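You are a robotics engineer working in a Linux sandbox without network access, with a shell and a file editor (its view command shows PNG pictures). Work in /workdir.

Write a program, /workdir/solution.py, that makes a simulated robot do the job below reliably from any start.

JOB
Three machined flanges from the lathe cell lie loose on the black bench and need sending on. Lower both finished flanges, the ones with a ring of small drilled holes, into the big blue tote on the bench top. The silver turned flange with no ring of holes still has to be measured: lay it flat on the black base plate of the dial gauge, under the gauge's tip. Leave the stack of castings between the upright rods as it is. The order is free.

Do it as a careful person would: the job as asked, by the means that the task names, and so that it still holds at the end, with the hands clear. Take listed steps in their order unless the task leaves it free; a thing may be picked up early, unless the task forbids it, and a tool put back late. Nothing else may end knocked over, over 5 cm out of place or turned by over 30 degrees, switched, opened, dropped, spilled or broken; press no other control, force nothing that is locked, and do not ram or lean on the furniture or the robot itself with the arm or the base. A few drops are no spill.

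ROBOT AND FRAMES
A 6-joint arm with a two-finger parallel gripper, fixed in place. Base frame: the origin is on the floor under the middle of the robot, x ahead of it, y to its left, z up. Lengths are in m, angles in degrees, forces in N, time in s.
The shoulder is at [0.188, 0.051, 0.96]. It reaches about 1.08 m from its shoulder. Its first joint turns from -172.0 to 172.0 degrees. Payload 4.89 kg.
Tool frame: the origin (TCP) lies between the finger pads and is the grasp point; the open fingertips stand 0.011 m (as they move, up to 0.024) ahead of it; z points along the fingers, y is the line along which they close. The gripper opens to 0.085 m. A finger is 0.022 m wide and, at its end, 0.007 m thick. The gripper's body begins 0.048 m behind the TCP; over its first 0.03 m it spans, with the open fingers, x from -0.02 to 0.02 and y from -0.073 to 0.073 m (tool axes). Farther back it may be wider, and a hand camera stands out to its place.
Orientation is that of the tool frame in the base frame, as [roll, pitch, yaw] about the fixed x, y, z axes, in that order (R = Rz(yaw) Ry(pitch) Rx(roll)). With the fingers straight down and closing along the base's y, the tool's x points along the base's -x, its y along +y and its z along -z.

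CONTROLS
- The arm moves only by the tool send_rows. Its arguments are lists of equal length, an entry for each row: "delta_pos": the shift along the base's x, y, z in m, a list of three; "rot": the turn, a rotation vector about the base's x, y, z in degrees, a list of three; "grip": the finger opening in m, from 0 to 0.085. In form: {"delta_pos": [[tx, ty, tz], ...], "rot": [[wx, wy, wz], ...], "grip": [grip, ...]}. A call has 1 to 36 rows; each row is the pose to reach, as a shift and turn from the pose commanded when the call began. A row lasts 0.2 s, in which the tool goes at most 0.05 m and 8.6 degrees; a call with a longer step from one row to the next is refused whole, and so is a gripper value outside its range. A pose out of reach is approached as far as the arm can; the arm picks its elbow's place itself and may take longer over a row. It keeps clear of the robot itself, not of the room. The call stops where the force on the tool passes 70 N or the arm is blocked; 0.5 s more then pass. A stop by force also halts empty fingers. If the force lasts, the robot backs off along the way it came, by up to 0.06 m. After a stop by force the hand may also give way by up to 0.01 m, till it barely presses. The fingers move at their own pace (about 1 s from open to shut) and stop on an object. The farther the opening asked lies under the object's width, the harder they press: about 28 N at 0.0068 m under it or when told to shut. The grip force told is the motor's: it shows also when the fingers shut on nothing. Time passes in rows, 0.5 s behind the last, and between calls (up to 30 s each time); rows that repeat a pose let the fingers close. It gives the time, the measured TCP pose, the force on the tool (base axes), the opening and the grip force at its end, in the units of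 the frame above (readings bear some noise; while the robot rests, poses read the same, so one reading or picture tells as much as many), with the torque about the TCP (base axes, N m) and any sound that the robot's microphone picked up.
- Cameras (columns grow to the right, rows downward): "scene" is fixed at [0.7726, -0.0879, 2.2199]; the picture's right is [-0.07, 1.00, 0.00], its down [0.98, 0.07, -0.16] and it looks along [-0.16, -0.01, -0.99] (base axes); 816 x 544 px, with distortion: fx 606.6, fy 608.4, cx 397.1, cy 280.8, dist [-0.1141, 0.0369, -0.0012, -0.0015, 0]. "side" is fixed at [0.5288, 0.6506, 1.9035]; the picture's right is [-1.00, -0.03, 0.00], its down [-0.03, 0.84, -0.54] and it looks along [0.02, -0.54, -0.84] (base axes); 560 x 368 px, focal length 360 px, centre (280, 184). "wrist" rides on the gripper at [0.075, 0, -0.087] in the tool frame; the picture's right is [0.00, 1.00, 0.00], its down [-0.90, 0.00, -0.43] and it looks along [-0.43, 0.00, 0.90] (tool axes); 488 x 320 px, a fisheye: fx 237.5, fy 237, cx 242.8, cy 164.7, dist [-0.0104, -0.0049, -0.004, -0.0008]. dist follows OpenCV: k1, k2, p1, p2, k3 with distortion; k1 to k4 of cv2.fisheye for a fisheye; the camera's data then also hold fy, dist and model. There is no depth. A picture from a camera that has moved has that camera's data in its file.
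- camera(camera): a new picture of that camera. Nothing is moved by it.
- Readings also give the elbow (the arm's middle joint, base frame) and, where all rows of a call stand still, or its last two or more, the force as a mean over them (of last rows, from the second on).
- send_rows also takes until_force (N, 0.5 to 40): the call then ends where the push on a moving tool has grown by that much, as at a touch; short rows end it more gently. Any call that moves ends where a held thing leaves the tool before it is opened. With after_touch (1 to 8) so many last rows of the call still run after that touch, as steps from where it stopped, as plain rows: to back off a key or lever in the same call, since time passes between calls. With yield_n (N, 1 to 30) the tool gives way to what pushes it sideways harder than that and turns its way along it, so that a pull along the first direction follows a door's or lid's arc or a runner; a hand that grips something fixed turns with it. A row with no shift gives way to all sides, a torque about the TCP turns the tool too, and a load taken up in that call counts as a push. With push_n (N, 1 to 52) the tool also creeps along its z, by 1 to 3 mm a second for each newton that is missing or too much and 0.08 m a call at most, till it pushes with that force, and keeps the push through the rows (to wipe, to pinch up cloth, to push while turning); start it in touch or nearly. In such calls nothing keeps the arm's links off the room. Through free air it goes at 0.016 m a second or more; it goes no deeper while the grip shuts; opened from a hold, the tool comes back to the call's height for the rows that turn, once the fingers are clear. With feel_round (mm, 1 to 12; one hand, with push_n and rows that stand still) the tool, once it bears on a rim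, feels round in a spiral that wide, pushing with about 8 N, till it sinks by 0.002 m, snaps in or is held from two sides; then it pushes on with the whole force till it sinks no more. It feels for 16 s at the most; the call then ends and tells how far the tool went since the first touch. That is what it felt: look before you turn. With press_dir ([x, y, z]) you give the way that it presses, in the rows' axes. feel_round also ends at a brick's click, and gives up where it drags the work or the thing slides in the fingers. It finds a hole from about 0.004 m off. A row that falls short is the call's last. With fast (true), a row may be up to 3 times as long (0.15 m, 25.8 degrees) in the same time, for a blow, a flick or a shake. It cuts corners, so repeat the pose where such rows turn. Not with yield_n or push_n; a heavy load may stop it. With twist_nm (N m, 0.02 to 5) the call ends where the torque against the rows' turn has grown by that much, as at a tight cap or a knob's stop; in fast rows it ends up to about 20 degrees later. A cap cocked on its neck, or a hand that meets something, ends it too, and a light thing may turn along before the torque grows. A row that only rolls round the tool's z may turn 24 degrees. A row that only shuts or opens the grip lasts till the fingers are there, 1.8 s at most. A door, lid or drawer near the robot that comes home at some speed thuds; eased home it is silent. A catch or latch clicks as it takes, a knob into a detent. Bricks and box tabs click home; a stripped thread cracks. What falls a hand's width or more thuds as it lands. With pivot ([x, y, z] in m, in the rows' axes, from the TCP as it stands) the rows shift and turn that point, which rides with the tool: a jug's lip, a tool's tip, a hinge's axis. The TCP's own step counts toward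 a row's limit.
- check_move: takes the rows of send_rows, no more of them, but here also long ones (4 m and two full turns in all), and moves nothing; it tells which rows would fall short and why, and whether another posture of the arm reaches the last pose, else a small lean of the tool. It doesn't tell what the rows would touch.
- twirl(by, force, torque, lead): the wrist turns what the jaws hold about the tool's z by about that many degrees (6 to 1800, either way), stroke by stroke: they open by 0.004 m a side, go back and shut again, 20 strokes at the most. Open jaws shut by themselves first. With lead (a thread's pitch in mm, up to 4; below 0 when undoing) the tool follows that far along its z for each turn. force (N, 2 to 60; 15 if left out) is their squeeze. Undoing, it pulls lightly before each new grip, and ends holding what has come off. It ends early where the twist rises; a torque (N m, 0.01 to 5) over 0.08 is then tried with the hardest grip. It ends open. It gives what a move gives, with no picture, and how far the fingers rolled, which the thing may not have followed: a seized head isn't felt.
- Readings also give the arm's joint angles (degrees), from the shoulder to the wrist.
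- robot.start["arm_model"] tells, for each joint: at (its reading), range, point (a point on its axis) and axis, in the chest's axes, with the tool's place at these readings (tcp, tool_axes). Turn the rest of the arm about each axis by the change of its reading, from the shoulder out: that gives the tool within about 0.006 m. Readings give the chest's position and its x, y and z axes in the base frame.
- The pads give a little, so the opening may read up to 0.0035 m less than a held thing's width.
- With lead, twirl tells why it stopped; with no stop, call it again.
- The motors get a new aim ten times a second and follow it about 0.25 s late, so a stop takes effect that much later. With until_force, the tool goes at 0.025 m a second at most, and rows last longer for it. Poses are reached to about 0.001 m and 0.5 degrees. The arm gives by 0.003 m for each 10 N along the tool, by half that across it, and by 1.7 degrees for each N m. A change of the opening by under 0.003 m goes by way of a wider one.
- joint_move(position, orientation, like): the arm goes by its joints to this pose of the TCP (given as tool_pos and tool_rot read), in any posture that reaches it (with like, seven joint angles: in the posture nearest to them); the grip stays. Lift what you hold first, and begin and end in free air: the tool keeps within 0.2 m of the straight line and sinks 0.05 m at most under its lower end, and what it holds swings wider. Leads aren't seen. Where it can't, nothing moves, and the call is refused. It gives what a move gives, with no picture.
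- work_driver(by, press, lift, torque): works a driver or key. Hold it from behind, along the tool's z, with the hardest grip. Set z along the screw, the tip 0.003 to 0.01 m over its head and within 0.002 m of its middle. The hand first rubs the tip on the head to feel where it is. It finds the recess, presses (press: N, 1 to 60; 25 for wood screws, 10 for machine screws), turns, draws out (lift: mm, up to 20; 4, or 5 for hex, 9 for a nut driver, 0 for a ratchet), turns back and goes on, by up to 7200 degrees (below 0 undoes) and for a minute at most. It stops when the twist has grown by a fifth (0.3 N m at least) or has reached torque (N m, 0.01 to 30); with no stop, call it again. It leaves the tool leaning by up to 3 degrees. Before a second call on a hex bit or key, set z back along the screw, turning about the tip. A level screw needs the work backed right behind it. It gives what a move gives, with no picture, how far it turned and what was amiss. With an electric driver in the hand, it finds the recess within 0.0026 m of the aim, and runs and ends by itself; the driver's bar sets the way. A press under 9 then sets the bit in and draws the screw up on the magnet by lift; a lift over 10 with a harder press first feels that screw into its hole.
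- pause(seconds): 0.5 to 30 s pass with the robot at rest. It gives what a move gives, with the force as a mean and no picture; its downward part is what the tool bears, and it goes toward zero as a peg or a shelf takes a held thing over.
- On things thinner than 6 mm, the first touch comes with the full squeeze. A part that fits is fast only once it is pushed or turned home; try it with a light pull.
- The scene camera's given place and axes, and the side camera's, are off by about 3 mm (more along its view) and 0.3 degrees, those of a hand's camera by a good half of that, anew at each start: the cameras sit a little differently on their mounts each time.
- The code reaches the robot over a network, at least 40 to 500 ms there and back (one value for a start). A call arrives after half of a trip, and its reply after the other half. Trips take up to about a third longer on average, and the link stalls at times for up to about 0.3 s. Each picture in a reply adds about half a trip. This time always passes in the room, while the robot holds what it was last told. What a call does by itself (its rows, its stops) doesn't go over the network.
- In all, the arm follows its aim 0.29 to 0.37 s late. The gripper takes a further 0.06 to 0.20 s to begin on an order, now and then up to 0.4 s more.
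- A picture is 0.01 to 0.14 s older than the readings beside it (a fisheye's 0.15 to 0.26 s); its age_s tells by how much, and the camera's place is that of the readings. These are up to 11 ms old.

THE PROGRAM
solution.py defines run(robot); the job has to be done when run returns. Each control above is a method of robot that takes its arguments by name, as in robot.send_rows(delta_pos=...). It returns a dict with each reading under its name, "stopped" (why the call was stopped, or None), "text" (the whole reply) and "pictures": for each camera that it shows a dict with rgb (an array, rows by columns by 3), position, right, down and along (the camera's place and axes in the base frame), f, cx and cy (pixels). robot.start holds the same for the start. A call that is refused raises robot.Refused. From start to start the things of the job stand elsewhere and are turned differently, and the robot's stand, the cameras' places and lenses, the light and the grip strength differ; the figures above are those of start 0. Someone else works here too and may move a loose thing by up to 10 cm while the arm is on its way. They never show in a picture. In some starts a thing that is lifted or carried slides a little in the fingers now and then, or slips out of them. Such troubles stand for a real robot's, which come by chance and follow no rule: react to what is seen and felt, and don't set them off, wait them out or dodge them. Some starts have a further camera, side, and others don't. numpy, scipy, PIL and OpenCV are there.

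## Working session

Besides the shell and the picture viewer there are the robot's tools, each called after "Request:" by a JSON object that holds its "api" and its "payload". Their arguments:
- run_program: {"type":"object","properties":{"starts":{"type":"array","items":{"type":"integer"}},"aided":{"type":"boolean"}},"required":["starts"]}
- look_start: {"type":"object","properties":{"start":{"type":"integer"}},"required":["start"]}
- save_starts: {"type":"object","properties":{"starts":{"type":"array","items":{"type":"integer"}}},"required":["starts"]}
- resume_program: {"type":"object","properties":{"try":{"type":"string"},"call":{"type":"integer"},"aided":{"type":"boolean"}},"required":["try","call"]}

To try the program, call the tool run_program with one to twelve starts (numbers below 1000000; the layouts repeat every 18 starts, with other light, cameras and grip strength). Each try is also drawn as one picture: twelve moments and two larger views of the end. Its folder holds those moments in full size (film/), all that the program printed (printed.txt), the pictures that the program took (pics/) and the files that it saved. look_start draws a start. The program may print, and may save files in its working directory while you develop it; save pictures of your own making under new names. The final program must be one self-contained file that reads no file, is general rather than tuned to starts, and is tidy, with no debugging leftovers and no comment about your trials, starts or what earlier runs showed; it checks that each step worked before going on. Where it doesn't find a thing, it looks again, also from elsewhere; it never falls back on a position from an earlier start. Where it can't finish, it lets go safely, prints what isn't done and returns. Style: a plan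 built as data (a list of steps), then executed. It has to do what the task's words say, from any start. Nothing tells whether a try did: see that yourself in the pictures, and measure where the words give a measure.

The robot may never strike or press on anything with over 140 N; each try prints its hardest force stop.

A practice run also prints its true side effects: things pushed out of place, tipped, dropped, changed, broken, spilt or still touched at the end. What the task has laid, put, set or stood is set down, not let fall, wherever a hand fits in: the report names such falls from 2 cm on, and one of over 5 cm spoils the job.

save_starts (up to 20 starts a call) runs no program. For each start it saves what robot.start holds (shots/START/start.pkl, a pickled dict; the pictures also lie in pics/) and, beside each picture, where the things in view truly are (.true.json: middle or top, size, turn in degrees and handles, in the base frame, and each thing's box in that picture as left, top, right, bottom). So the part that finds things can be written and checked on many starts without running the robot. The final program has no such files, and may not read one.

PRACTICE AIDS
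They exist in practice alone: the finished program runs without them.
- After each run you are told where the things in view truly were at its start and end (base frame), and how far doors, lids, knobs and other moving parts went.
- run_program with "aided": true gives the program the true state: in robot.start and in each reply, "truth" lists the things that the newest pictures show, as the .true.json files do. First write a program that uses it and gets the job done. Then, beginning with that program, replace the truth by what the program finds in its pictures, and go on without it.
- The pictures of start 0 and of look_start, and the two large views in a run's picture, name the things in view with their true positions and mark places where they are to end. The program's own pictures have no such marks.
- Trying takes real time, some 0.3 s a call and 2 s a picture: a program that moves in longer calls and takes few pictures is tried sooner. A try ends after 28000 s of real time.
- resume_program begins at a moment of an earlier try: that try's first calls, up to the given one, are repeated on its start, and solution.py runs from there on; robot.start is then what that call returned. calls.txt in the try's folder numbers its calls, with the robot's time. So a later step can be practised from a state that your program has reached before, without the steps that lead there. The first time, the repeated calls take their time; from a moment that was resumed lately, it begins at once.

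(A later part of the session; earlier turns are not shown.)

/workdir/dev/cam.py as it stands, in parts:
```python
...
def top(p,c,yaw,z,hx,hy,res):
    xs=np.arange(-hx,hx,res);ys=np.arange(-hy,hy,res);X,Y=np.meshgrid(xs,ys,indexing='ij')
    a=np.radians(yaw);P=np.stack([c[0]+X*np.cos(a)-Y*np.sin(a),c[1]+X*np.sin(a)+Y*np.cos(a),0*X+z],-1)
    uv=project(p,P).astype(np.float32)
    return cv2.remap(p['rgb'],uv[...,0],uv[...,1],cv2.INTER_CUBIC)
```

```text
 24.1 [0.6815, 0.1425, 1.1999] err [ 0.5  0.5 -0.1] F [0.1, -0.2, -1.1] T [0.0, 0.02, 0.0] gap 0.0853 0.1  []
  pic 6 tote [('dri', [0.63, -0.185, 0.866], 0), ('fin', [0.681, 0.142, 0.94], 0), ('dri', [0.647, -0.423, 0.866], 0), ('tur', [0.684, -0.68, 0.866], 0)]
 28.6 [0.633, -0.1663, 1.069] err [-0.5 -1.  -1. ] F [-0.6, 0.0, -0.1] T [0.03, -0.01, 0.01] gap 0.0853 0.0  []
  pic 7 calib [('dri', [0.63, -0.185, 0.866], 0), ('fin', [0.681, 0.142, 0.94], 0), ('dri', [0.647, -0.423, 0.866], 0), ('tur', [0.684, -0.68, 0.866], 0)]
 35.6 [0.6203, -0.2018, 1.0714] err [0.3 0.5 1.4] F [-0.2, -0.6, -0.6] T [-0.03, -0.01, -0.02] gap 0.0853 0.1  []
  pic 8 calib [('dri', [0.63, -0.185, 0.866], 0), ('fin', [0.681, 0.142, 0.94], 0), ('dri', [0.647, -0.423, 0.866], 0), ('tur', [0.684, -0.68, 0.866], 0)]
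  pic 9 calib [('dri', [0.63, -0.185, 0.866], 0), ('fin', [0.681, 0.142, 0.94], 0), ('dri', [0.647, -0.423, 0.866], 0), ('tur', [0.684, -0.68, 0.866], 0)]
 41.4 [0.6064, -0.3938, 0.9891] err [-0.  -0.  -0.9] F [-0.9, -0.5, 0.1] T [-0.02, 0.01, -0.01] gap 0.0853 0.0  []
  pic 10 mid [('dri', [0.63, -0.185, 0.866], 0), ('fin', [0.681, 0.142, 0.94], 0), ('dri', [0.647, -0.423, 0.866], 0), ('tur', [0.684, -0.68, 0.866], 0)]
 45.5 [0.6507, -0.643, 0.9911] err [0.5 0.2 1.1] F [0.5, 0.4, -0.2] T [0.03, 0.02, 0.01] gap 0.0853 0.1  []
  pic 11 mid [('dri', [0.63, -0.185, 0.866], 0), ('fin', [0.681, 0.142, 0.94], 0), ('dri', [0.647, -0.423, 0.866], 0), ('tur', [0.684, -0.68, 0.866], 0)]
 50.7 [0.6507, -0.6436, 0.9045] err [ 0.5 -0.4 -0.5] F [0.0, 0.2, 0.2] T [0.02, -0.02, -0.03] gap 0.0853 0.0  []
  pic 12 low [('dri', [0.63, -0.185, 0.866], 0), ('fin', [0.681, 0.142, 0.94], 0), ('dri', [0.647, -0.423, 0.866], 0), ('tur', [0.733, -0.608, 0.866], 0)]

start 9: the program ran to its end; ended at 43 s after 22 calls; force stops 0; side effects: none; picture: runs/006_start9/film.png
truly, at the start (base frame, m): drilled flange middle [0.58, -0.085, 0.866], turned -90.0 degrees; finished parts box middle [0.595, 0.212, 0.94], turned -179.0 degrees; drilled flange middle [0.58, -0.27, 0.866], turned -90.0 degrees; turned flange middle [0.627, -0.499, 0.866], turned -19.0 degrees; gauge table top [0.875, -0.1, 0.89], turned -90.0 degrees
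truly, at the end (base frame, m): drilled flange middle [0.58, -0.085, 0.866], turned -90.0 degrees; finished parts box middle [0.595, 0.212, 0.94], turned -179.0 degrees; drilled flange middle [0.58, -0.27, 0.866], turned -90.0 degrees; turned flange middle [0.627, -0.499, 0.866], turned -19.0 degrees; gauge table top [0.875, -0.1, 0.89], turned -90.0 degrees; cast flange middle [0.909, -0.416, 0.907], turned -23.0 degrees; cast flange middle [0.911, -0.415, 0.881], turned -90.0 degrees; cast flange middle [0.91, -0.415, 0.933], turned 44.0 degrees; cast flange middle [0.909, -0.415, 0.959], turned 90.0 degrees; cast flange middle [0.91, -0.416, 0.985], turned 157.0 degrees; cast flange middle [0.909, -0.415, 1.011], turned -136.0 degrees; cast flange middle [0.91, -0.415, 1.037], turned -90.0 degrees; cast flange middle [0.91, -0.416, 1.063], turned -23.0 degrees; cast flange middle [0.91, -0.415, 1.089], turned 44.0 degrees; cast flange middle [0.91, -0.415, 1.115], turned 90.0 degrees; cast flange middle [0.91, -0.416, 1.141], turned 157.0 degrees
truly, parts that move: gauge plunger slides from 0 (shut) to 18 (open) mm: -0 at the start, -0 to -0 on the way, -0 at the end; gauge needle turns from -5 (shut) to 660 (open) degrees: -0 at the start, -0 to -0 on the way, -0 at the end
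), ('dri', [0.58, -0.27, 0.866], 0), ('tur', [0.627, -0.499, 0.866], 0)]
 11.9 [0.4997, -0.4488, 1.2501] err [-0.3  1.2  0.1] F [0.8, 0.6, 0.2] T [-0.01, -0.01, 0.02] gap 0.085 0.1  []
  pic 3 survey [('dri', [0.58, -0.085, 0.866], 0), ('fin', [0.595, 0.212, 0.94], 0), ('dri', [0.58, -0.27, 0.866], 0), ('tur', [0.627, -0.499, 0.866], 0)]
  pic 4 survey [('dri', [0.58, -0.085, 0.866], 0), ('fin', [0.595, 0.212, 0.94], 0), ('dri', [0.58, -0.27, 0.866], 0), ('tur', [0.627, -0.499, 0.866], 0)]
 16.4 [0.7465, -0.1011, 1.1193] err [ 1.5 -1.1 -0.7] F [1.1, 0.3, 0.1] T [0.01, -0.01, 0.03] gap 0.085 0.0  []
  pic 5 gauge [('dri', [0.58, -0.085, 0.866], 0), ('fin', [0.595, 0.212, 0.94], 0), ('dri', [0.58, -0.27, 0.866], 0), ('tur', [0.627, -0.499, 0.866], 0)]
 20.9 [0.5926, 0.2117, 1.2005] err [-2.4 -0.3  0.5] F [0.0, 0.4, -0.3] T [-0.02, 0.0, -0.01] gap 0.085 0.1  []
  pic 6 tote [('dri', [0.58, -0.085, 0.866], 0), ('fin', [0.595, 0.212, 0.94], 0), ('dri', [0.58, -0.27, 0.866], 0), ('tur', [0.627, -0.499, 0.866], 0)]
 24.5 [0.5842, -0.0647, 1.0692] err [ 0.7  0.6 -0.8] F [-0.3, 0.2, 0.1] T [0.0, -0.01, -0.01] gap 0.085 0.2  []
  pic 7 calib [('dri', [0.58, -0.085, 0.866], 0), ('fin', [0.595, 0.212, 0.94], 0), ('dri', [0.58, -0.27, 0.866], 0), ('tur', [0.627, -0.499, 0.866], 0)]
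 30.4 [0.571, -0.1019, 1.0713] err [1.  0.4 1.3] F [0.9, -0.3, -0.6] T [0.03, -0.03, 0.01] gap 0.085 0.1  []
  pic 8 calib [('dri', [0.58, -0.085, 0.866], 0), ('fin', [0.595, 0.212, 0.94], 0), ('dri', [0.58, -0.27, 0.866], 0), ('tur', [0.627, -0.499, 0.866], 0)]
  pic 9 calib [('dri', [0.58, -0.085, 0.866], 0), ('fin', [0.595, 0.212, 0.94], 0), ('dri', [0.58, -0.27, 0.866], 0), ('tur', [0.627, -0.499, 0.866], 0)]
 34.9 [0.5352, -0.248, 0.9897] err [-0.4 -1.  -0.3] F [0.2, 0.1, 0.7] T [-0.03, 0.0, -0.01] gap 0.085 0.1  []
  pic 10 mid [('dri', [0.58, -0.085, 0.866], 0), ('fin', [0.595, 0.212, 0.94], 0), ('dri', [0.58, -0.27, 0.866], 0), ('tur', [0.627, -0.499, 0.866], 0)]
 38.1 [0.5894, -0.4656, 0.9907] err [-0.1  0.4  0.7] F [0.9, -0.7, 0.0] T [-0.03, 0.01, 0.03] gap 0.085 0.1  []
  pic 11 mid [('dri', [0.58, -0.085, 0.866], 0), ('fin', [0.595, 0.212, 0.94], 0), ('dri', [0.58, -0.27, 0.866], 0), ('tur', [0.627, -0.499, 0.866], 0)]
 42.5 [0.5894, -0.4659, 0.9045] err [-0.1  0.1 -0.5] F [0.8, 0.0, -0.3] T [0.0, -0.01, -0.01] gap 0.085 0.2  []
  pic 12 low [('dri', [0.58, -0.085, 0.866], 0), ('fin', [0.595, 0.212, 0.94], 0), ('dri', [0.58, -0.27, 0.866], 0), ('tur', [0.627, -0.499, 0.866], 0)]

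start 10: the program ran to its end; ended at 43 s after 22 calls; force stops 0; side effects: none; picture: runs/006_start10/film.png
truly, at the start (base frame, m): drilled flange middle [0.53, -0.135, 0.866], turned -90.0 degrees; finished parts box middle [0.571, 0.176, 0.94], turned -10.0 degrees; drilled flange middle [0.53, -0.32, 0.866], turned -90.0 degrees; turned flange middle [0.497, -0.539, 0.866], turned 7.0 degrees; gauge table top [0.825, -0.15, 0.89], turned -90.0 degrees
truly, at the end (base frame, m): drilled flange middle [0.53, -0.135, 0.866], turned -90.0 degrees; finished parts box middle [0.571, 0.176, 0.94], turned -10.0 degrees; drilled flange middle [0.53, -0.32, 0.866], turned -90.0 degrees; turned flange middle [0.497, -0.539, 0.866], turned 7.0 degrees; gauge table top [0.825, -0.15, 0.89], turned -90.0 degrees; cast flange middle [0.859, -0.466, 0.907], turned -23.0 degrees; cast flange middle [0.861, -0.465, 0.881], turned -90.0 degrees; cast flange middle [0.86, -0.465, 0.933], turned 44.0 degrees; cast flange middle [0.859, -0.465, 0.959], turned 90.0 degrees; cast flange middle [0.86, -0.466, 0.985], turned 157.0 degrees; cast flange middle [0.859, -0.465, 1.011], turned -136.0 degrees; cast flange middle [0.86, -0.465, 1.037], turned -90.0 degrees; cast flange middle [0.86, -0.466, 1.063], turned -23.0 degrees; cast flange middle [0.86, -0.465, 1.089], turned 44.0 degrees
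truly, parts that move: gauge plunger slides from 0 (shut) to 18 (open) mm: -0 at the start, -0 to -0 on the way, -0 at the end; gauge needle turns from -5 (shut) to 660 (open) degrees: -0 at the start, -0 to -0 on the way, -0 at the end
, [0.53, -0.32, 0.866], 0), ('tur', [0.497, -0.539, 0.866], 0)]
 10.5 [0.4998, -0.4496, 1.2495] err [-0.2  0.4 -0.5] F [0.4, -0.4, -0.2] T [0.01, 0.01, 0.01] gap 0.0854 0.2  []
  pic 3 survey [('dri', [0.53, -0.135, 0.866], 0), ('fin', [0.571, 0.176, 0.94], 0), ('dri', [0.53, -0.32, 0.866], 0), ('tur', [0.497, -0.539, 0.866], 0)]
  pic 4 survey [('dri', [0.53, -0.135, 0.866], 0), ('fin', [0.571, 0.176, 0.94], 0), ('dri', [0.53, -0.32, 0.866], 0), ('tur', [0.497, -0.539, 0.866], 0)]
 14.5 [0.695, -0.1505, 1.1202] err [ 0.  -0.5  0.2] F [-0.3, -0.1, -0.8] T [-0.04, 0.0, -0.01] gap 0.0854 0.0  []
  pic 5 gauge [('dri', [0.53, -0.135, 0.866], 0), ('fin', [0.571, 0.176, 0.94], 0), ('dri', [0.53, -0.32, 0.866], 0), ('tur', [0.497, -0.539, 0.866], 0)]
 18.8 [0.5718, 0.1768, 1.1999] err [ 0.8  0.8 -0.1] F [0.2, 0.0, -0.3] T [-0.01, -0.03, -0.01] gap 0.0854 0.1  []
  pic 6 tote [('dri', [0.53, -0.135, 0.866], 0), ('fin', [0.571, 0.176, 0.94], 0), ('dri', [0.53, -0.32, 0.866], 0), ('tur', [0.497, -0.539, 0.866], 0)]
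 25.3 [0.5337, -0.1163, 1.0702] err [ 0.2 -1.   0.2] F [0.3, 0.5, 0.2] T [0.03, -0.02, 0.02] gap 0.0854 0.1  []
  pic 7 calib [('dri', [0.53, -0.135, 0.866], 0), ('fin', [0.571, 0.176, 0.94], 0), ('dri', [0.53, -0.32, 0.866], 0), ('tur', [0.497, -0.539, 0.866], 0)]
 31.4 [0.5194, -0.1515, 1.07] err [-0.6  0.8  0. ] F [-0.1, -0.3, 0.4] T [0.02, 0.01, 0.02] gap 0.0854 0.0  []
  pic 8 calib [('dri', [0.53, -0.135, 0.866], 0), ('fin', [0.571, 0.176, 0.94], 0), ('dri', [0.53, -0.32, 0.866], 0), ('tur', [0.497, -0.539, 0.866], 0)]
  pic 9 calib [('dri', [0.53, -0.135, 0.866], 0), ('fin', [0.571, 0.176, 0.94], 0), ('dri', [0.53, -0.32, 0.866], 0), ('tur', [0.497, -0.539, 0.866], 0)]
 35.8 [0.4887, -0.2922, 0.9894] err [ 0.  -0.3 -0.6] F [0.4, 0.6, 0.8] T [0.0, 0.0, -0.01] gap 0.0854 0.1  []
  pic 10 mid [('dri', [0.53, -0.135, 0.866], 0), ('fin', [0.571, 0.176, 0.94], 0), ('dri', [0.53, -0.32, 0.866], 0), ('tur', [0.497, -0.539, 0.866], 0)]
 38.9 [0.4651, -0.4998, 0.9908] err [-0.4  0.4  0.8] F [-0.6, 0.7, 0.5] T [0.0, -0.02, 0.01] gap 0.0854 0.1  []
  pic 11 mid [('dri', [0.53, -0.135, 0.866], 0), ('fin', [0.571, 0.176, 0.94], 0), ('dri', [0.53, -0.32, 0.866], 0), ('tur', [0.497, -0.539, 0.866], 0)]
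 43.3 [0.4661, -0.501, 0.9043] err [ 0.6 -0.8 -0.7] F [-0.7, 0.0, 0.7] T [0.0, -0.01, -0.02] gap 0.0854 0.0  []
  pic 12 low [('dri', [0.53, -0.135, 0.866], 0), ('fin', [0.571, 0.176, 0.94], 0), ('dri', [0.53, -0.32, 0.866], 0), ('tur', [0.497, -0.539, 0.866], 0)]

start 11: the program ran to its end; ended at 41 s after 22 calls; force stops 0; side effects: none; picture: runs/006_start11/film.png
truly, at the start (base frame, m): drilled flange middle [0.58, -0.135, 0.866], turned -90.0 degrees; finished parts box middle [0.697, 0.232, 0.94], turned 97.0 degrees; drilled flange middle [0.58, -0.32, 0.866], turned -90.0 degrees; turned flange middle [0.632, -0.63, 0.866], turned -82.0 degrees; gauge table top [0.875, -0.15, 0.89], turned -90.0 degrees
truly, at the end (base frame, m): drilled flange middle [0.58, -0.135, 0.866], turned -90.0 degrees; finished parts box middle [0.697, 0.232, 0.94], turned 97.0 degrees; drilled flange middle [0.58, -0.32, 0.866], turned -90.0 degrees; turned flange middle [0.632, -0.63, 0.866], turned -82.0 degrees; gauge table top [0.875, -0.15, 0.89], turned -90.0 degrees; cast flange middle [0.909, -0.466, 0.907], turned -23.0 degrees; cast flange middle [0.911, -0.465, 0.881], turned -90.0 degrees; cast flange middle [0.911, -0.465, 0.933], turned 44.0 degrees; cast flange middle [0.909, -0.465, 0.959], turned 90.0 degrees; cast flange middle [0.911, -0.466, 0.985], turned 157.0 degrees; cast flange middle [0.91, -0.465, 1.011], turned -136.0 degrees; cast flange middle [0.91, -0.465, 1.037], turned -90.0 degrees; cast flange middle [0.91, -0.466, 1.063], turned -23.0 degrees; cast flange middle [0.91, -0.465, 1.089], turned 44.0 degrees; cast flange middle [0.91, -0.465, 1.115], turned 90.0 degrees; cast flange middle [0.91, -0.466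, 1.141], turned 157.0 degrees
truly, parts that move: gauge plunger slides from 0 (shut) to 18 (open) mm: -0 at the start, -0 to -0 on the way, -0 at the end; gauge needle turns from -5 (shut) to 660 (open) degrees: -0 at the start, -0 to -0 on the way, -0 at the end
7, 0.232, 0.94], 0), ('dri', [0.58, -0.32, 0.866], 0), ('tur', [0.632, -0.63, 0.866], 0)]
 10.8 [0.5001, -0.4498, 1.2506] err [0.1 0.2 0.6] F [0.1, 0.3, 0.2] T [0.03, -0.02, 0.02] gap 0.0851 0.1  []
  pic 3 survey [('dri', [0.58, -0.135, 0.866], 0), ('fin', [0.697, 0.232, 0.94], 0), ('dri', [0.58, -0.32, 0.866], 0), ('tur', [0.632, -0.63, 0.866], 0)]
  pic 4 survey [('dri', [0.58, -0.135, 0.866], 0), ('fin', [0.697, 0.232, 0.94], 0), ('dri', [0.58, -0.32, 0.866], 0), ('tur', [0.632, -0.63, 0.866], 0)]
 14.9 [0.7446, -0.1506, 1.1196] err [-0.4 -0.6 -0.4] F [0.8, 0.2, 0.3] T [0.0, -0.01, 0.01] gap 0.0851 0.0  []
  pic 5 gauge [('dri', [0.58, -0.135, 0.866], 0), ('fin', [0.697, 0.232, 0.94], 0), ('dri', [0.58, -0.32, 0.866], 0), ('tur', [0.632, -0.63, 0.866], 0)]
 18.6 [0.6965, 0.2318, 1.2004] err [-0.5 -0.2  0.4] F [0.1, 0.3, -0.1] T [0.0, 0.01, -0.01] gap 0.0851 0.1  []
  pic 6 tote [('dri', [0.58, -0.135, 0.866], 0), ('fin', [0.697, 0.232, 0.94], 0), ('dri', [0.58, -0.32, 0.866], 0), ('tur', [0.632, -0.63, 0.866], 0)]
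 23.2 [0.5838, -0.1144, 1.0691] err [ 0.3  0.9 -0.9] F [0.5, -0.6, 0.6] T [0.0, 0.0, 0.01] gap 0.0851 0.0  []
  pic 7 calib [('dri', [0.58, -0.135, 0.866], 0), ('fin', [0.697, 0.232, 0.94], 0), ('dri', [0.58, -0.32, 0.866], 0), ('tur', [0.632, -0.63, 0.866], 0)]
 29.1 [0.5693, -0.1516, 1.0705] err [-0.7  0.7  0.5] F [0.8, 0.4, 0.5] T [0.0, -0.02, 0.0] gap 0.0851 0.0  []
  pic 8 calib [('dri', [0.58, -0.135, 0.866], 0), ('fin', [0.697, 0.232, 0.94], 0), ('dri', [0.58, -0.32, 0.866], 0), ('tur', [0.632, -0.63, 0.866], 0)]
  pic 9 calib [('dri', [0.58, -0.135, 0.866], 0), ('fin', [0.697, 0.232, 0.94], 0), ('dri', [0.58, -0.32, 0.866], 0), ('tur', [0.632, -0.63, 0.866], 0)]
 33.4 [0.5375, -0.2954, 0.9894] err [ 0.1 -1.6 -0.6] F [0.8, -0.4, -0.2] T [-0.03, 0.02, -0.03] gap 0.0851 0.1  []
  pic 10 mid [('dri', [0.58, -0.135, 0.866], 0), ('fin', [0.697, 0.232, 0.94], 0), ('dri', [0.58, -0.32, 0.866], 0), ('tur', [0.632, -0.63, 0.866], 0)]
 36.7 [0.599, -0.5924, 0.991] err [0.6 0.6 1. ] F [0.3, 0.2, -0.4] T [0.01, 0.02, 0.02] gap 0.0851 0.2  []
  pic 11 mid [('dri', [0.58, -0.135, 0.866], 0), ('fin', [0.697, 0.232, 0.94], 0), ('dri', [0.58, -0.32, 0.866], 0), ('tur', [0.632, -0.63, 0.866], 0)]
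 40.9 [0.5986, -0.5926, 0.9049] err [ 0.2  0.4 -0.1] F [0.0, 1.6, 0.3] T [0.01, 0.0, 0.0] gap 0.0851 0.1  []
  pic 12 low [('dri', [0.58, -0.135, 0.866], 0), ('fin', [0.697, 0.232, 0.94], 0), ('dri', [0.58, -0.32, 0.866], 0), ('tur', [0.632, -0.63, 0.866], 0)]

start 12: the program ran to its end; ended at 41 s after 22 calls; force stops 0; side effects: none; picture: runs/006_start12/film.png
truly, at the start (base frame, m): drilled flange middle [0.543, -0.108, 0.866], turned 132.0 degrees; finished parts box middle [0.554, 0.284, 0.94], turned 72.0 degrees; drilled flange middle [0.499, -0.343, 0.866], turned -93.0 degrees; turned flange middle [0.572, -0.624, 0.866], turned 9.0 degrees; gauge table top [0.825, -0.15, 0.89], turned -90.0 degrees
truly, at the end (base frame, m): drilled flange middle [0.543, -0.108, 0.866], turned 132.0 degrees; finished parts box middle [0.554, 0.284, 0.94], turned 72.0 degrees; drilled flange middle [0.499, -0.343, 0.866], turned -93.0 degrees; turned flange middle [0.572, -0.624, 0.866], turned 9.0 degrees; gauge table top [0.825, -0.15, 0.89], turned -90.0 degrees; cast flange middle [0.859, -0.466, 0.907], turned -23.0 degrees; cast flange middle [0.861, -0.465, 0.881], turned -90.0 degrees; cast flange middle [0.86, -0.465, 0.933], turned 44.0 degrees; cast flange middle [0.859, -0.465, 0.959], turned 90.0 degrees; cast flange middle [0.86, -0.466, 0.985], turned 157.0 degrees; cast flange middle [0.859, -0.465, 1.011], turned -136.0 degrees; cast flange middle [0.86, -0.465, 1.037], turned -90.0 degrees; cast flange middle [0.86, -0.466, 1.063], turned -23.0 degrees; cast flange middle [0.86, -0.465, 1.089], turned 44.0 degrees; cast flange middle [0.86, -0.465, 1.115], turned 90.0 degrees; cast flange middle [0.86, -0.466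, 1.141], turned 157.0 degrees
truly, parts that move: gauge plunger slides from 0 (shut) to 18 (open) mm: -0 at the start, -0 to -0 on the way, -0 at the end; gauge needle turns from -5 (shut) to 660 (open) degrees: -0 at the start, -0 to -0 on the way, -0 at the end
', [0.572, -0.624, 0.866], 0)]
 11.1 [0.5022, -0.4499, 1.2499] err [ 2.2  0.1 -0.1] F [0.9, -0.3, 0.4] T [0.02, -0.01, -0.01] gap 0.0853 0.0  []
  pic 3 survey [('dri', [0.543, -0.108, 0.866], 0), ('fin', [0.554, 0.284, 0.94], 0), ('dri', [0.499, -0.343, 0.866], 0), ('tur', [0.572, -0.624, 0.866], 0)]
  pic 4 survey [('dri', [0.543, -0.108, 0.866], 0), ('fin', [0.554, 0.284, 0.94], 0), ('dri', [0.499, -0.343, 0.866], 0), ('tur', [0.572, -0.624, 0.866], 0)]
 15.0 [0.6939, -0.1509, 1.1207] err [-1.1 -0.9  0.7] F [0.0, 0.3, 0.6] T [0.0, 0.01, -0.01] gap 0.0853 0.0  []
  pic 5 gauge [('dri', [0.543, -0.108, 0.866], 0), ('fin', [0.554, 0.284, 0.94], 0), ('dri', [0.499, -0.343, 0.866], 0), ('tur', [0.572, -0.624, 0.866], 0)]
 19.1 [0.5538, 0.2848, 1.1992] err [-0.2  0.8 -0.8] F [0.7, 0.5, -0.2] T [0.02, 0.03, 0.01] gap 0.0853 0.0  []
  pic 6 tote [('dri', [0.543, -0.108, 0.866], 0), ('fin', [0.554, 0.284, 0.94], 0), ('dri', [0.499, -0.343, 0.866], 0), ('tur', [0.572, -0.624, 0.866], 0)]
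 23.1 [0.5468, -0.0888, 1.0688] err [ 0.3 -0.5 -1.2] F [0.2, 0.0, 0.0] T [0.0, 0.04, -0.02] gap 0.0853 0.1  []
  pic 7 calib [('dri', [0.543, -0.108, 0.866], 0), ('fin', [0.554, 0.284, 0.94], 0), ('dri', [0.499, -0.343, 0.866], 0), ('tur', [0.572, -0.624, 0.866], 0)]
 28.9 [0.5333, -0.1255, 1.072] err [ 0.3 -0.2  2. ] F [-0.3, 0.2, -0.3] T [-0.03, -0.02, -0.01] gap 0.0853 0.1  []
  pic 8 calib [('dri', [0.543, -0.108, 0.866], 0), ('fin', [0.554, 0.284, 0.94], 0), ('dri', [0.499, -0.343, 0.866], 0), ('tur', [0.572, -0.624, 0.866], 0)]
  pic 9 calib [('dri', [0.543, -0.108, 0.866], 0), ('fin', [0.554, 0.284, 0.94], 0), ('dri', [0.499, -0.343, 0.866], 0), ('tur', [0.572, -0.624, 0.866], 0)]
 33.3 [0.4592, -0.3105, 0.9893] err [-0.4  1.7 -0.7] F [0.7, -0.7, 0.3] T [0.03, -0.02, -0.01] gap 0.0853 0.1  []
  pic 10 mid [('dri', [0.543, -0.108, 0.866], 0), ('fin', [0.554, 0.284, 0.94], 0), ('dri', [0.499, -0.343, 0.866], 0), ('tur', [0.572, -0.624, 0.866], 0)]
 36.7 [0.5393, -0.5874, 0.9898] err [-1.  -2.1 -0.2] F [-0.3, -0.2, 0.1] T [-0.01, 0.04, 0.0] gap 0.0853 0.0  []
  pic 11 mid [('dri', [0.543, -0.108, 0.866], 0), ('fin', [0.554, 0.284, 0.94], 0), ('dri', [0.499, -0.343, 0.866], 0), ('tur', [0.572, -0.624, 0.866], 0)]
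 40.9 [0.5412, -0.5857, 0.9054] err [ 0.9 -0.4  0.4] F [0.4, 0.3, 0.3] T [-0.02, 0.01, 0.01] gap 0.0853 0.1  []
  pic 12 low [('dri', [0.543, -0.108, 0.866], 0), ('fin', [0.554, 0.284, 0.94], 0), ('dri', [0.499, -0.343, 0.866], 0), ('tur', [0.572, -0.624, 0.866], 0)]

start 14: the program ran to its end; ended at 47 s after 22 calls; force stops 0; side effects: none; picture: runs/006_start14/film.png
truly, at the start (base frame, m): drilled flange middle [0.63, -0.135, 0.866], turned -90.0 degrees; finished parts box middle [0.61, 0.152, 0.94], turned -90.0 degrees; drilled flange middle [0.588, -0.355, 0.866], turned -84.0 degrees; turned flange middle [0.67, -0.58, 0.866], turned 91.0 degrees; gauge table top [0.925, -0.15, 0.89], turned -90.0 degrees
truly, at the end (base frame, m): drilled flange middle [0.63, -0.135, 0.866], turned -90.0 degrees; finished parts box middle [0.61, 0.152, 0.94], turned -90.0 degrees; drilled flange middle [0.588, -0.355, 0.866], turned -84.0 degrees; turned flange middle [0.67, -0.58, 0.866], turned 91.0 degrees; gauge table top [0.925, -0.15, 0.89], turned -90.0 degrees; cast flange middle [0.959, -0.466, 0.907], turned -23.0 degrees; cast flange middle [0.961, -0.465, 0.881], turned -90.0 degrees; cast flange middle [0.96, -0.465, 0.933], turned 44.0 degrees; cast flange middle [0.959, -0.465, 0.959], turned 90.0 degrees; cast flange middle [0.96, -0.466, 0.985], turned 157.0 degrees; cast flange middle [0.959, -0.465, 1.011], turned -136.0 degrees; cast flange middle [0.96, -0.465, 1.037], turned -90.0 degrees; cast flange middle [0.96, -0.466, 1.063], turned -23.0 degrees; cast flange middle [0.96, -0.465, 1.089], turned 44.0 degrees; cast flange middle [0.96, -0.465, 1.115], turned 90.0 degrees; cast flange middle [0.96,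 -0.466, 1.141], turned 157.0 degrees
truly, parts that move: gauge plunger slides from 0 (shut) to 18 (open) mm: -0 at the start, -0 to -0 on the way, -0 at the end; gauge needle turns from -5 (shut) to 660 (open) degrees: -0 at the start, -0 to -0 on the way, -0 at the end
4], 0), ('dri', [0.588, -0.355, 0.866], 0), ('tur', [0.67, -0.58, 0.866], 0)]
 12.5 [0.4985, -0.4505, 1.2511] err [-1.5 -0.5  1.1] F [0.1, 0.7, -1.5] T [0.0, 0.0, 0.01] gap 0.0852 0.1  []
  pic 3 survey [('dri', [0.63, -0.135, 0.866], 0), ('fin', [0.61, 0.152, 0.94], 0), ('dri', [0.588, -0.355, 0.866], 0), ('tur', [0.67, -0.58, 0.866], 0)]
  pic 4 survey [('dri', [0.63, -0.135, 0.866], 0), ('fin', [0.61, 0.152, 0.94], 0), ('dri', [0.588, -0.355, 0.866], 0), ('tur', [0.67, -0.58, 0.866], 0)]
 17.5 [0.796, -0.1504, 1.1194] err [ 1.  -0.4 -0.6] F [-0.1, 0.5, 0.0] T [-0.05, 0.05, 0.03] gap 0.0852 0.1  []
  pic 5 gauge [('dri', [0.63, -0.135, 0.866], 0), ('fin', [0.61, 0.152, 0.94], 0), ('dri', [0.588, -0.355, 0.866], 0), ('tur', [0.67, -0.58, 0.866], 0)]
 21.8 [0.61, 0.1524, 1.2005] err [0.  0.4 0.5] F [-0.2, 0.4, -0.6] T [0.0, 0.01, 0.01] gap 0.0852 0.1  []
  pic 6 tote [('dri', [0.63, -0.135, 0.866], 0), ('fin', [0.61, 0.152, 0.94], 0), ('dri', [0.588, -0.355, 0.866], 0), ('tur', [0.67, -0.58, 0.866], 0)]
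 26.6 [0.6326, -0.1143, 1.069] err [-0.9  1.  -1. ] F [-0.3, 0.2, -0.2] T [0.01, 0.0, -0.01] gap 0.0852 0.0  []
  pic 7 calib [('dri', [0.63, -0.135, 0.866], 0), ('fin', [0.61, 0.152, 0.94], 0), ('dri', [0.588, -0.355, 0.866], 0), ('tur', [0.67, -0.58, 0.866], 0)]
 33.0 [0.6199, -0.1528, 1.071] err [-0.1 -0.5  1. ] F [-0.5, 0.4, 0.0] T [-0.02, 0.01, -0.02] gap 0.0852 0.1  []
  pic 8 calib [('dri', [0.63, -0.135, 0.866], 0), ('fin', [0.61, 0.152, 0.94], 0), ('dri', [0.588, -0.355, 0.866], 0), ('tur', [0.67, -0.58, 0.866], 0)]
  pic 9 calib [('dri', [0.63, -0.135, 0.866], 0), ('fin', [0.61, 0.152, 0.94], 0), ('dri', [0.588, -0.355, 0.866], 0), ('tur', [0.67, -0.58, 0.866], 0)]
 38.0 [0.5469, -0.3276, 0.9901] err [ 0.4 -0.5  0.1] F [-0.7, -0.1, -0.1] T [0.04, -0.02, -0.03] gap 0.0852 0.1  []
  pic 10 mid [('dri', [0.63, -0.135, 0.866], 0), ('fin', [0.61, 0.152, 0.94], 0), ('dri', [0.588, -0.355, 0.866], 0), ('tur', [0.67, -0.58, 0.866], 0)]
 41.4 [0.6337, -0.5451, 0.9904] err [-0.1  0.4  0.4] F [-0.1, 0.8, 0.3] T [-0.01, 0.01, 0.04] gap 0.0852 0.2  []
  pic 11 mid [('dri', [0.63, -0.135, 0.866], 0), ('fin', [0.61, 0.152, 0.94], 0), ('dri', [0.588, -0.355, 0.866], 0), ('tur', [0.67, -0.58, 0.866], 0)]
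 46.1 [0.6349, -0.5454, 0.9049] err [ 1.1  0.1 -0.1] F [0.3, -0.7, 0.5] T [0.02, 0.0, -0.02] gap 0.0852 0.1  []
  pic 12 low [('dri', [0.63, -0.135, 0.866], 0), ('fin', [0.61, 0.152, 0.94], 0), ('dri', [0.588, -0.355, 0.866], 0), ('tur', [0.67, -0.58, 0.866], 0)]

start 16: the program ran to its end; ended at 43 s after 22 calls; force stops 0; side effects: none; picture: runs/006_start16/film.png
truly, at the start (base frame, m): drilled flange middle [0.58, -0.135, 0.866], turned -90.0 degrees; finished parts box middle [0.654, 0.242, 0.94], turned 130.0 degrees; drilled flange middle [0.58, -0.32, 0.866], turned -90.0 degrees; turned flange middle [0.544, -0.581, 0.866], turned -122.0 degrees; gauge table top [0.875, -0.15, 0.89], turned -90.0 degrees
truly, at the end (base frame, m): drilled flange middle [0.58, -0.135, 0.866], turned -90.0 degrees; finished parts box middle [0.654, 0.242, 0.94], turned 130.0 degrees; drilled flange middle [0.58, -0.32, 0.866], turned -90.0 degrees; turned flange middle [0.544, -0.581, 0.866], turned -122.0 degrees; gauge table top [0.875, -0.15, 0.89], turned -90.0 degrees; cast flange middle [0.909, -0.466, 0.907], turned -23.0 degrees; cast flange middle [0.911, -0.465, 0.881], turned -90.0 degrees; cast flange middle [0.91, -0.465, 0.933], turned 44.0 degrees; cast flange middle [0.909, -0.465, 0.959], turned 90.0 degrees; cast flange middle [0.91, -0.466, 0.985], turned 157.0 degrees; cast flange middle [0.909, -0.465, 1.011], turned -136.0 degrees; cast flange middle [0.91, -0.465, 1.037], turned -90.0 degrees; cast flange middle [0.91, -0.466, 1.063], turned -23.0 degrees; cast flange middle [0.91, -0.465, 1.089], turned 44.0 degrees
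truly, parts that move: gauge plunger slides from 0 (shut) to 18 (open) mm: -0 at the start, -0 to -0 on the way, -0 at the end; gauge needle turns from -5 (shut) to 660 (open) degrees: -0 at the start, -0 to -0 on the way, -0 at the end
'dri', [0.58, -0.32, 0.866], 0), ('tur', [0.544, -0.581, 0.866], 0)]
 10.3 [0.5, -0.4505, 1.2501] err [ 0.  -0.5  0.1] F [-1.3, 0.2, 0.2] T [0.0, 0.0, -0.03] gap 0.0853 0.1  []
  pic 3 survey [('dri', [0.58, -0.135, 0.866], 0), ('fin', [0.654, 0.242, 0.94], 0), ('dri', [0.58, -0.32, 0.866], 0), ('tur', [0.544, -0.581, 0.866], 0)]
  pic 4 survey [('dri', [0.58, -0.135, 0.866], 0), ('fin', [0.654, 0.242, 0.94], 0), ('dri', [0.58, -0.32, 0.866], 0), ('tur', [0.544, -0.581, 0.866], 0)]
 14.6 [0.7455, -0.1489, 1.1201] err [0.5 1.1 0.1] F [0.6, -0.2, -0.4] T [-0.02, 0.0, 0.01] gap 0.0853 0.1  []
  pic 5 gauge [('dri', [0.58, -0.135, 0.866], 0), ('fin', [0.654, 0.242, 0.94], 0), ('dri', [0.58, -0.32, 0.866], 0), ('tur', [0.544, -0.581, 0.866], 0)]
 18.8 [0.6535, 0.242, 1.1996] err [-0.5  0.  -0.4] F [-0.5, 1.3, -0.3] T [-0.02, 0.01, -0.01] gap 0.0853 0.1  []
  pic 6 tote [('dri', [0.58, -0.135, 0.866], 0), ('fin', [0.654, 0.242, 0.94], 0), ('dri', [0.58, -0.32, 0.866], 0), ('tur', [0.544, -0.581, 0.866], 0)]
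 24.3 [0.5835, -0.1158, 1.07] err [ 0.  -0.5  0. ] F [0.3, 0.2, 0.4] T [-0.01, 0.03, 0.03] gap 0.0853 0.1  []
  pic 7 calib [('dri', [0.58, -0.135, 0.866], 0), ('fin', [0.654, 0.242, 0.94], 0), ('dri', [0.58, -0.32, 0.866], 0), ('tur', [0.544, -0.581, 0.866], 0)]
 30.4 [0.5699, -0.1522, 1.0703] err [-0.1  0.1  0.3] F [-0.2, -0.1, 0.5] T [-0.03, 0.0, 0.02] gap 0.0853 0.0  []
  pic 8 calib [('dri', [0.58, -0.135, 0.866], 0), ('fin', [0.654, 0.242, 0.94], 0), ('dri', [0.58, -0.32, 0.866], 0), ('tur', [0.544, -0.581, 0.866], 0)]
  pic 9 calib [('dri', [0.58, -0.135, 0.866], 0), ('fin', [0.654, 0.242, 0.94], 0), ('dri', [0.58, -0.32, 0.866], 0), ('tur', [0.544, -0.581, 0.866], 0)]
 35.0 [0.5372, -0.294, 0.9901] err [-0.2 -0.2  0.1] F [-0.4, -0.7, 0.7] T [0.0, -0.02, 0.01] gap 0.0853 0.1  []
  pic 10 mid [('dri', [0.58, -0.135, 0.866], 0), ('fin', [0.654, 0.242, 0.94], 0), ('dri', [0.58, -0.32, 0.866], 0), ('tur', [0.544, -0.581, 0.866], 0)]
 38.3 [0.5138, -0.5437, 0.9895] err [ 1.8 -1.1 -0.5] F [-0.8, -0.6, 0.0] T [0.02, 0.0, -0.01] gap 0.0853 0.0  []
  pic 11 mid [('dri', [0.58, -0.135, 0.866], 0), ('fin', [0.654, 0.242, 0.94], 0), ('dri', [0.58, -0.32, 0.866], 0), ('tur', [0.544, -0.581, 0.866], 0)]
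 42.6 [0.5102, -0.5416, 0.9055] err [-1.8  1.   0.5] F [0.5, -0.9, -0.7] T [0.02, -0.04, 0.01] gap 0.0853 0.1  []
  pic 12 low [('dri', [0.58, -0.135, 0.866], 0), ('fin', [0.654, 0.242, 0.94], 0), ('dri', [0.58, -0.32, 0.866], 0), ('tur', [0.544, -0.581, 0.866], 0)]
```

```bash
ls /workdir/runs
```

```text
002_start0
003_start0
004_start0
005_start0
006_start1
006_start10
006_start11
006_start12
006_start14
006_start16
006_start2
006_start3
006_start4
006_start5
006_start6
006_start9
```

```bash
cd /workdir/dev; cat > data.py <<'E'
import glob,pickle,re,numpy as np
def load(pattern):
    out=[]
    for f in sorted(glob.glob('/workdir/runs/'+pattern)):
        p=pickle.load(open(f,'rb')); p['file']=f.split('runs/')[1]; out.append(p)
    return out
def named(p,n): return [t for t in p['truth'] if t['name']==n]
RUNS=['005_start0']+[f'006_start{s}' for s in (1,2,3,4,5,6,9,10,11,12,14,16)]
E
cat > t3.py <<'E'
from data import *
from cam import *
from PIL import Image
ims=[]
for r in RUNS[:12]:
    p=load(r+'/p05*')[0]; print(r,p['f'],p['cx'],p['cy'],p['dist'],p['rgb'].shape,p['age_s'])
    ims.append(p['rgb'])
Image.fromarray(np.vstack([np.hstack(ims[i:i+4]) for i in (0,4,8)])).save('../pics/z.png')
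ims=[]
for r in RUNS[:12:2]:
    p=load(r+'/p03*')[0]; g=named(p,'gauge table')[0]['top']
    im=top(p,(g[0]+0.035,g[1]-0.315),0,0.865,0.2,0.2,0.001); cv2.circle(im,(200,200),140,(255,255,0),1); ims.append(np.clip(im*1.6,0,255).astype(np.uint8))
Image.fromarray(np.vstack([np.hstack(ims[i:i+3]) for i in (0,3)])).save('../pics/z2.png')
E
python3 t3.py
```

```text
005_start0 237.5 242.8 164.7 [-0.0104 -0.0049 -0.004  -0.0008] (320, 488, 3) 0.247
006_start1 237.5 242.8 164.7 [-0.0104 -0.0049 -0.004  -0.0008] (320, 488, 3) 0.168
006_start2 237.5 242.8 164.7 [-0.0104 -0.0049 -0.004  -0.0008] (320, 488, 3) 0.192
006_start3 237.5 242.8 164.7 [-0.0104 -0.0049 -0.004  -0.0008] (320, 488, 3) 0.21
006_start4 237.5 242.8 164.7 [-0.0104 -0.0049 -0.004  -0.0008] (320, 488, 3) 0.254
006_start5 237.5 242.8 164.7 [-0.0104 -0.0049 -0.004  -0.0008] (320, 488, 3) 0.198
006_start6 237.5 242.8 164.7 [-0.0104 -0.0049 -0.004  -0.0008] (320, 488, 3) 0.201
006_start9 237.5 242.8 164.7 [-0.0104 -0.0049 -0.004  -0.0008] (320, 488, 3) 0.251
006_start10 237.5 242.8 164.7 [-0.0104 -0.0049 -0.004  -0.0008] (320, 488, 3) 0.184
006_start11 237.5 242.8 164.7 [-0.0104 -0.0049 -0.004  -0.0008] (320, 488, 3) 0.184
006_start12 237.5 242.8 164.7 [-0.0104 -0.0049 -0.004  -0.0008] (320, 488, 3) 0.202
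006_start14 237.5 242.8 164.7 [-0.0104 -0.0049 -0.004  -0.0008] (320, 488, 3) 0.164
```

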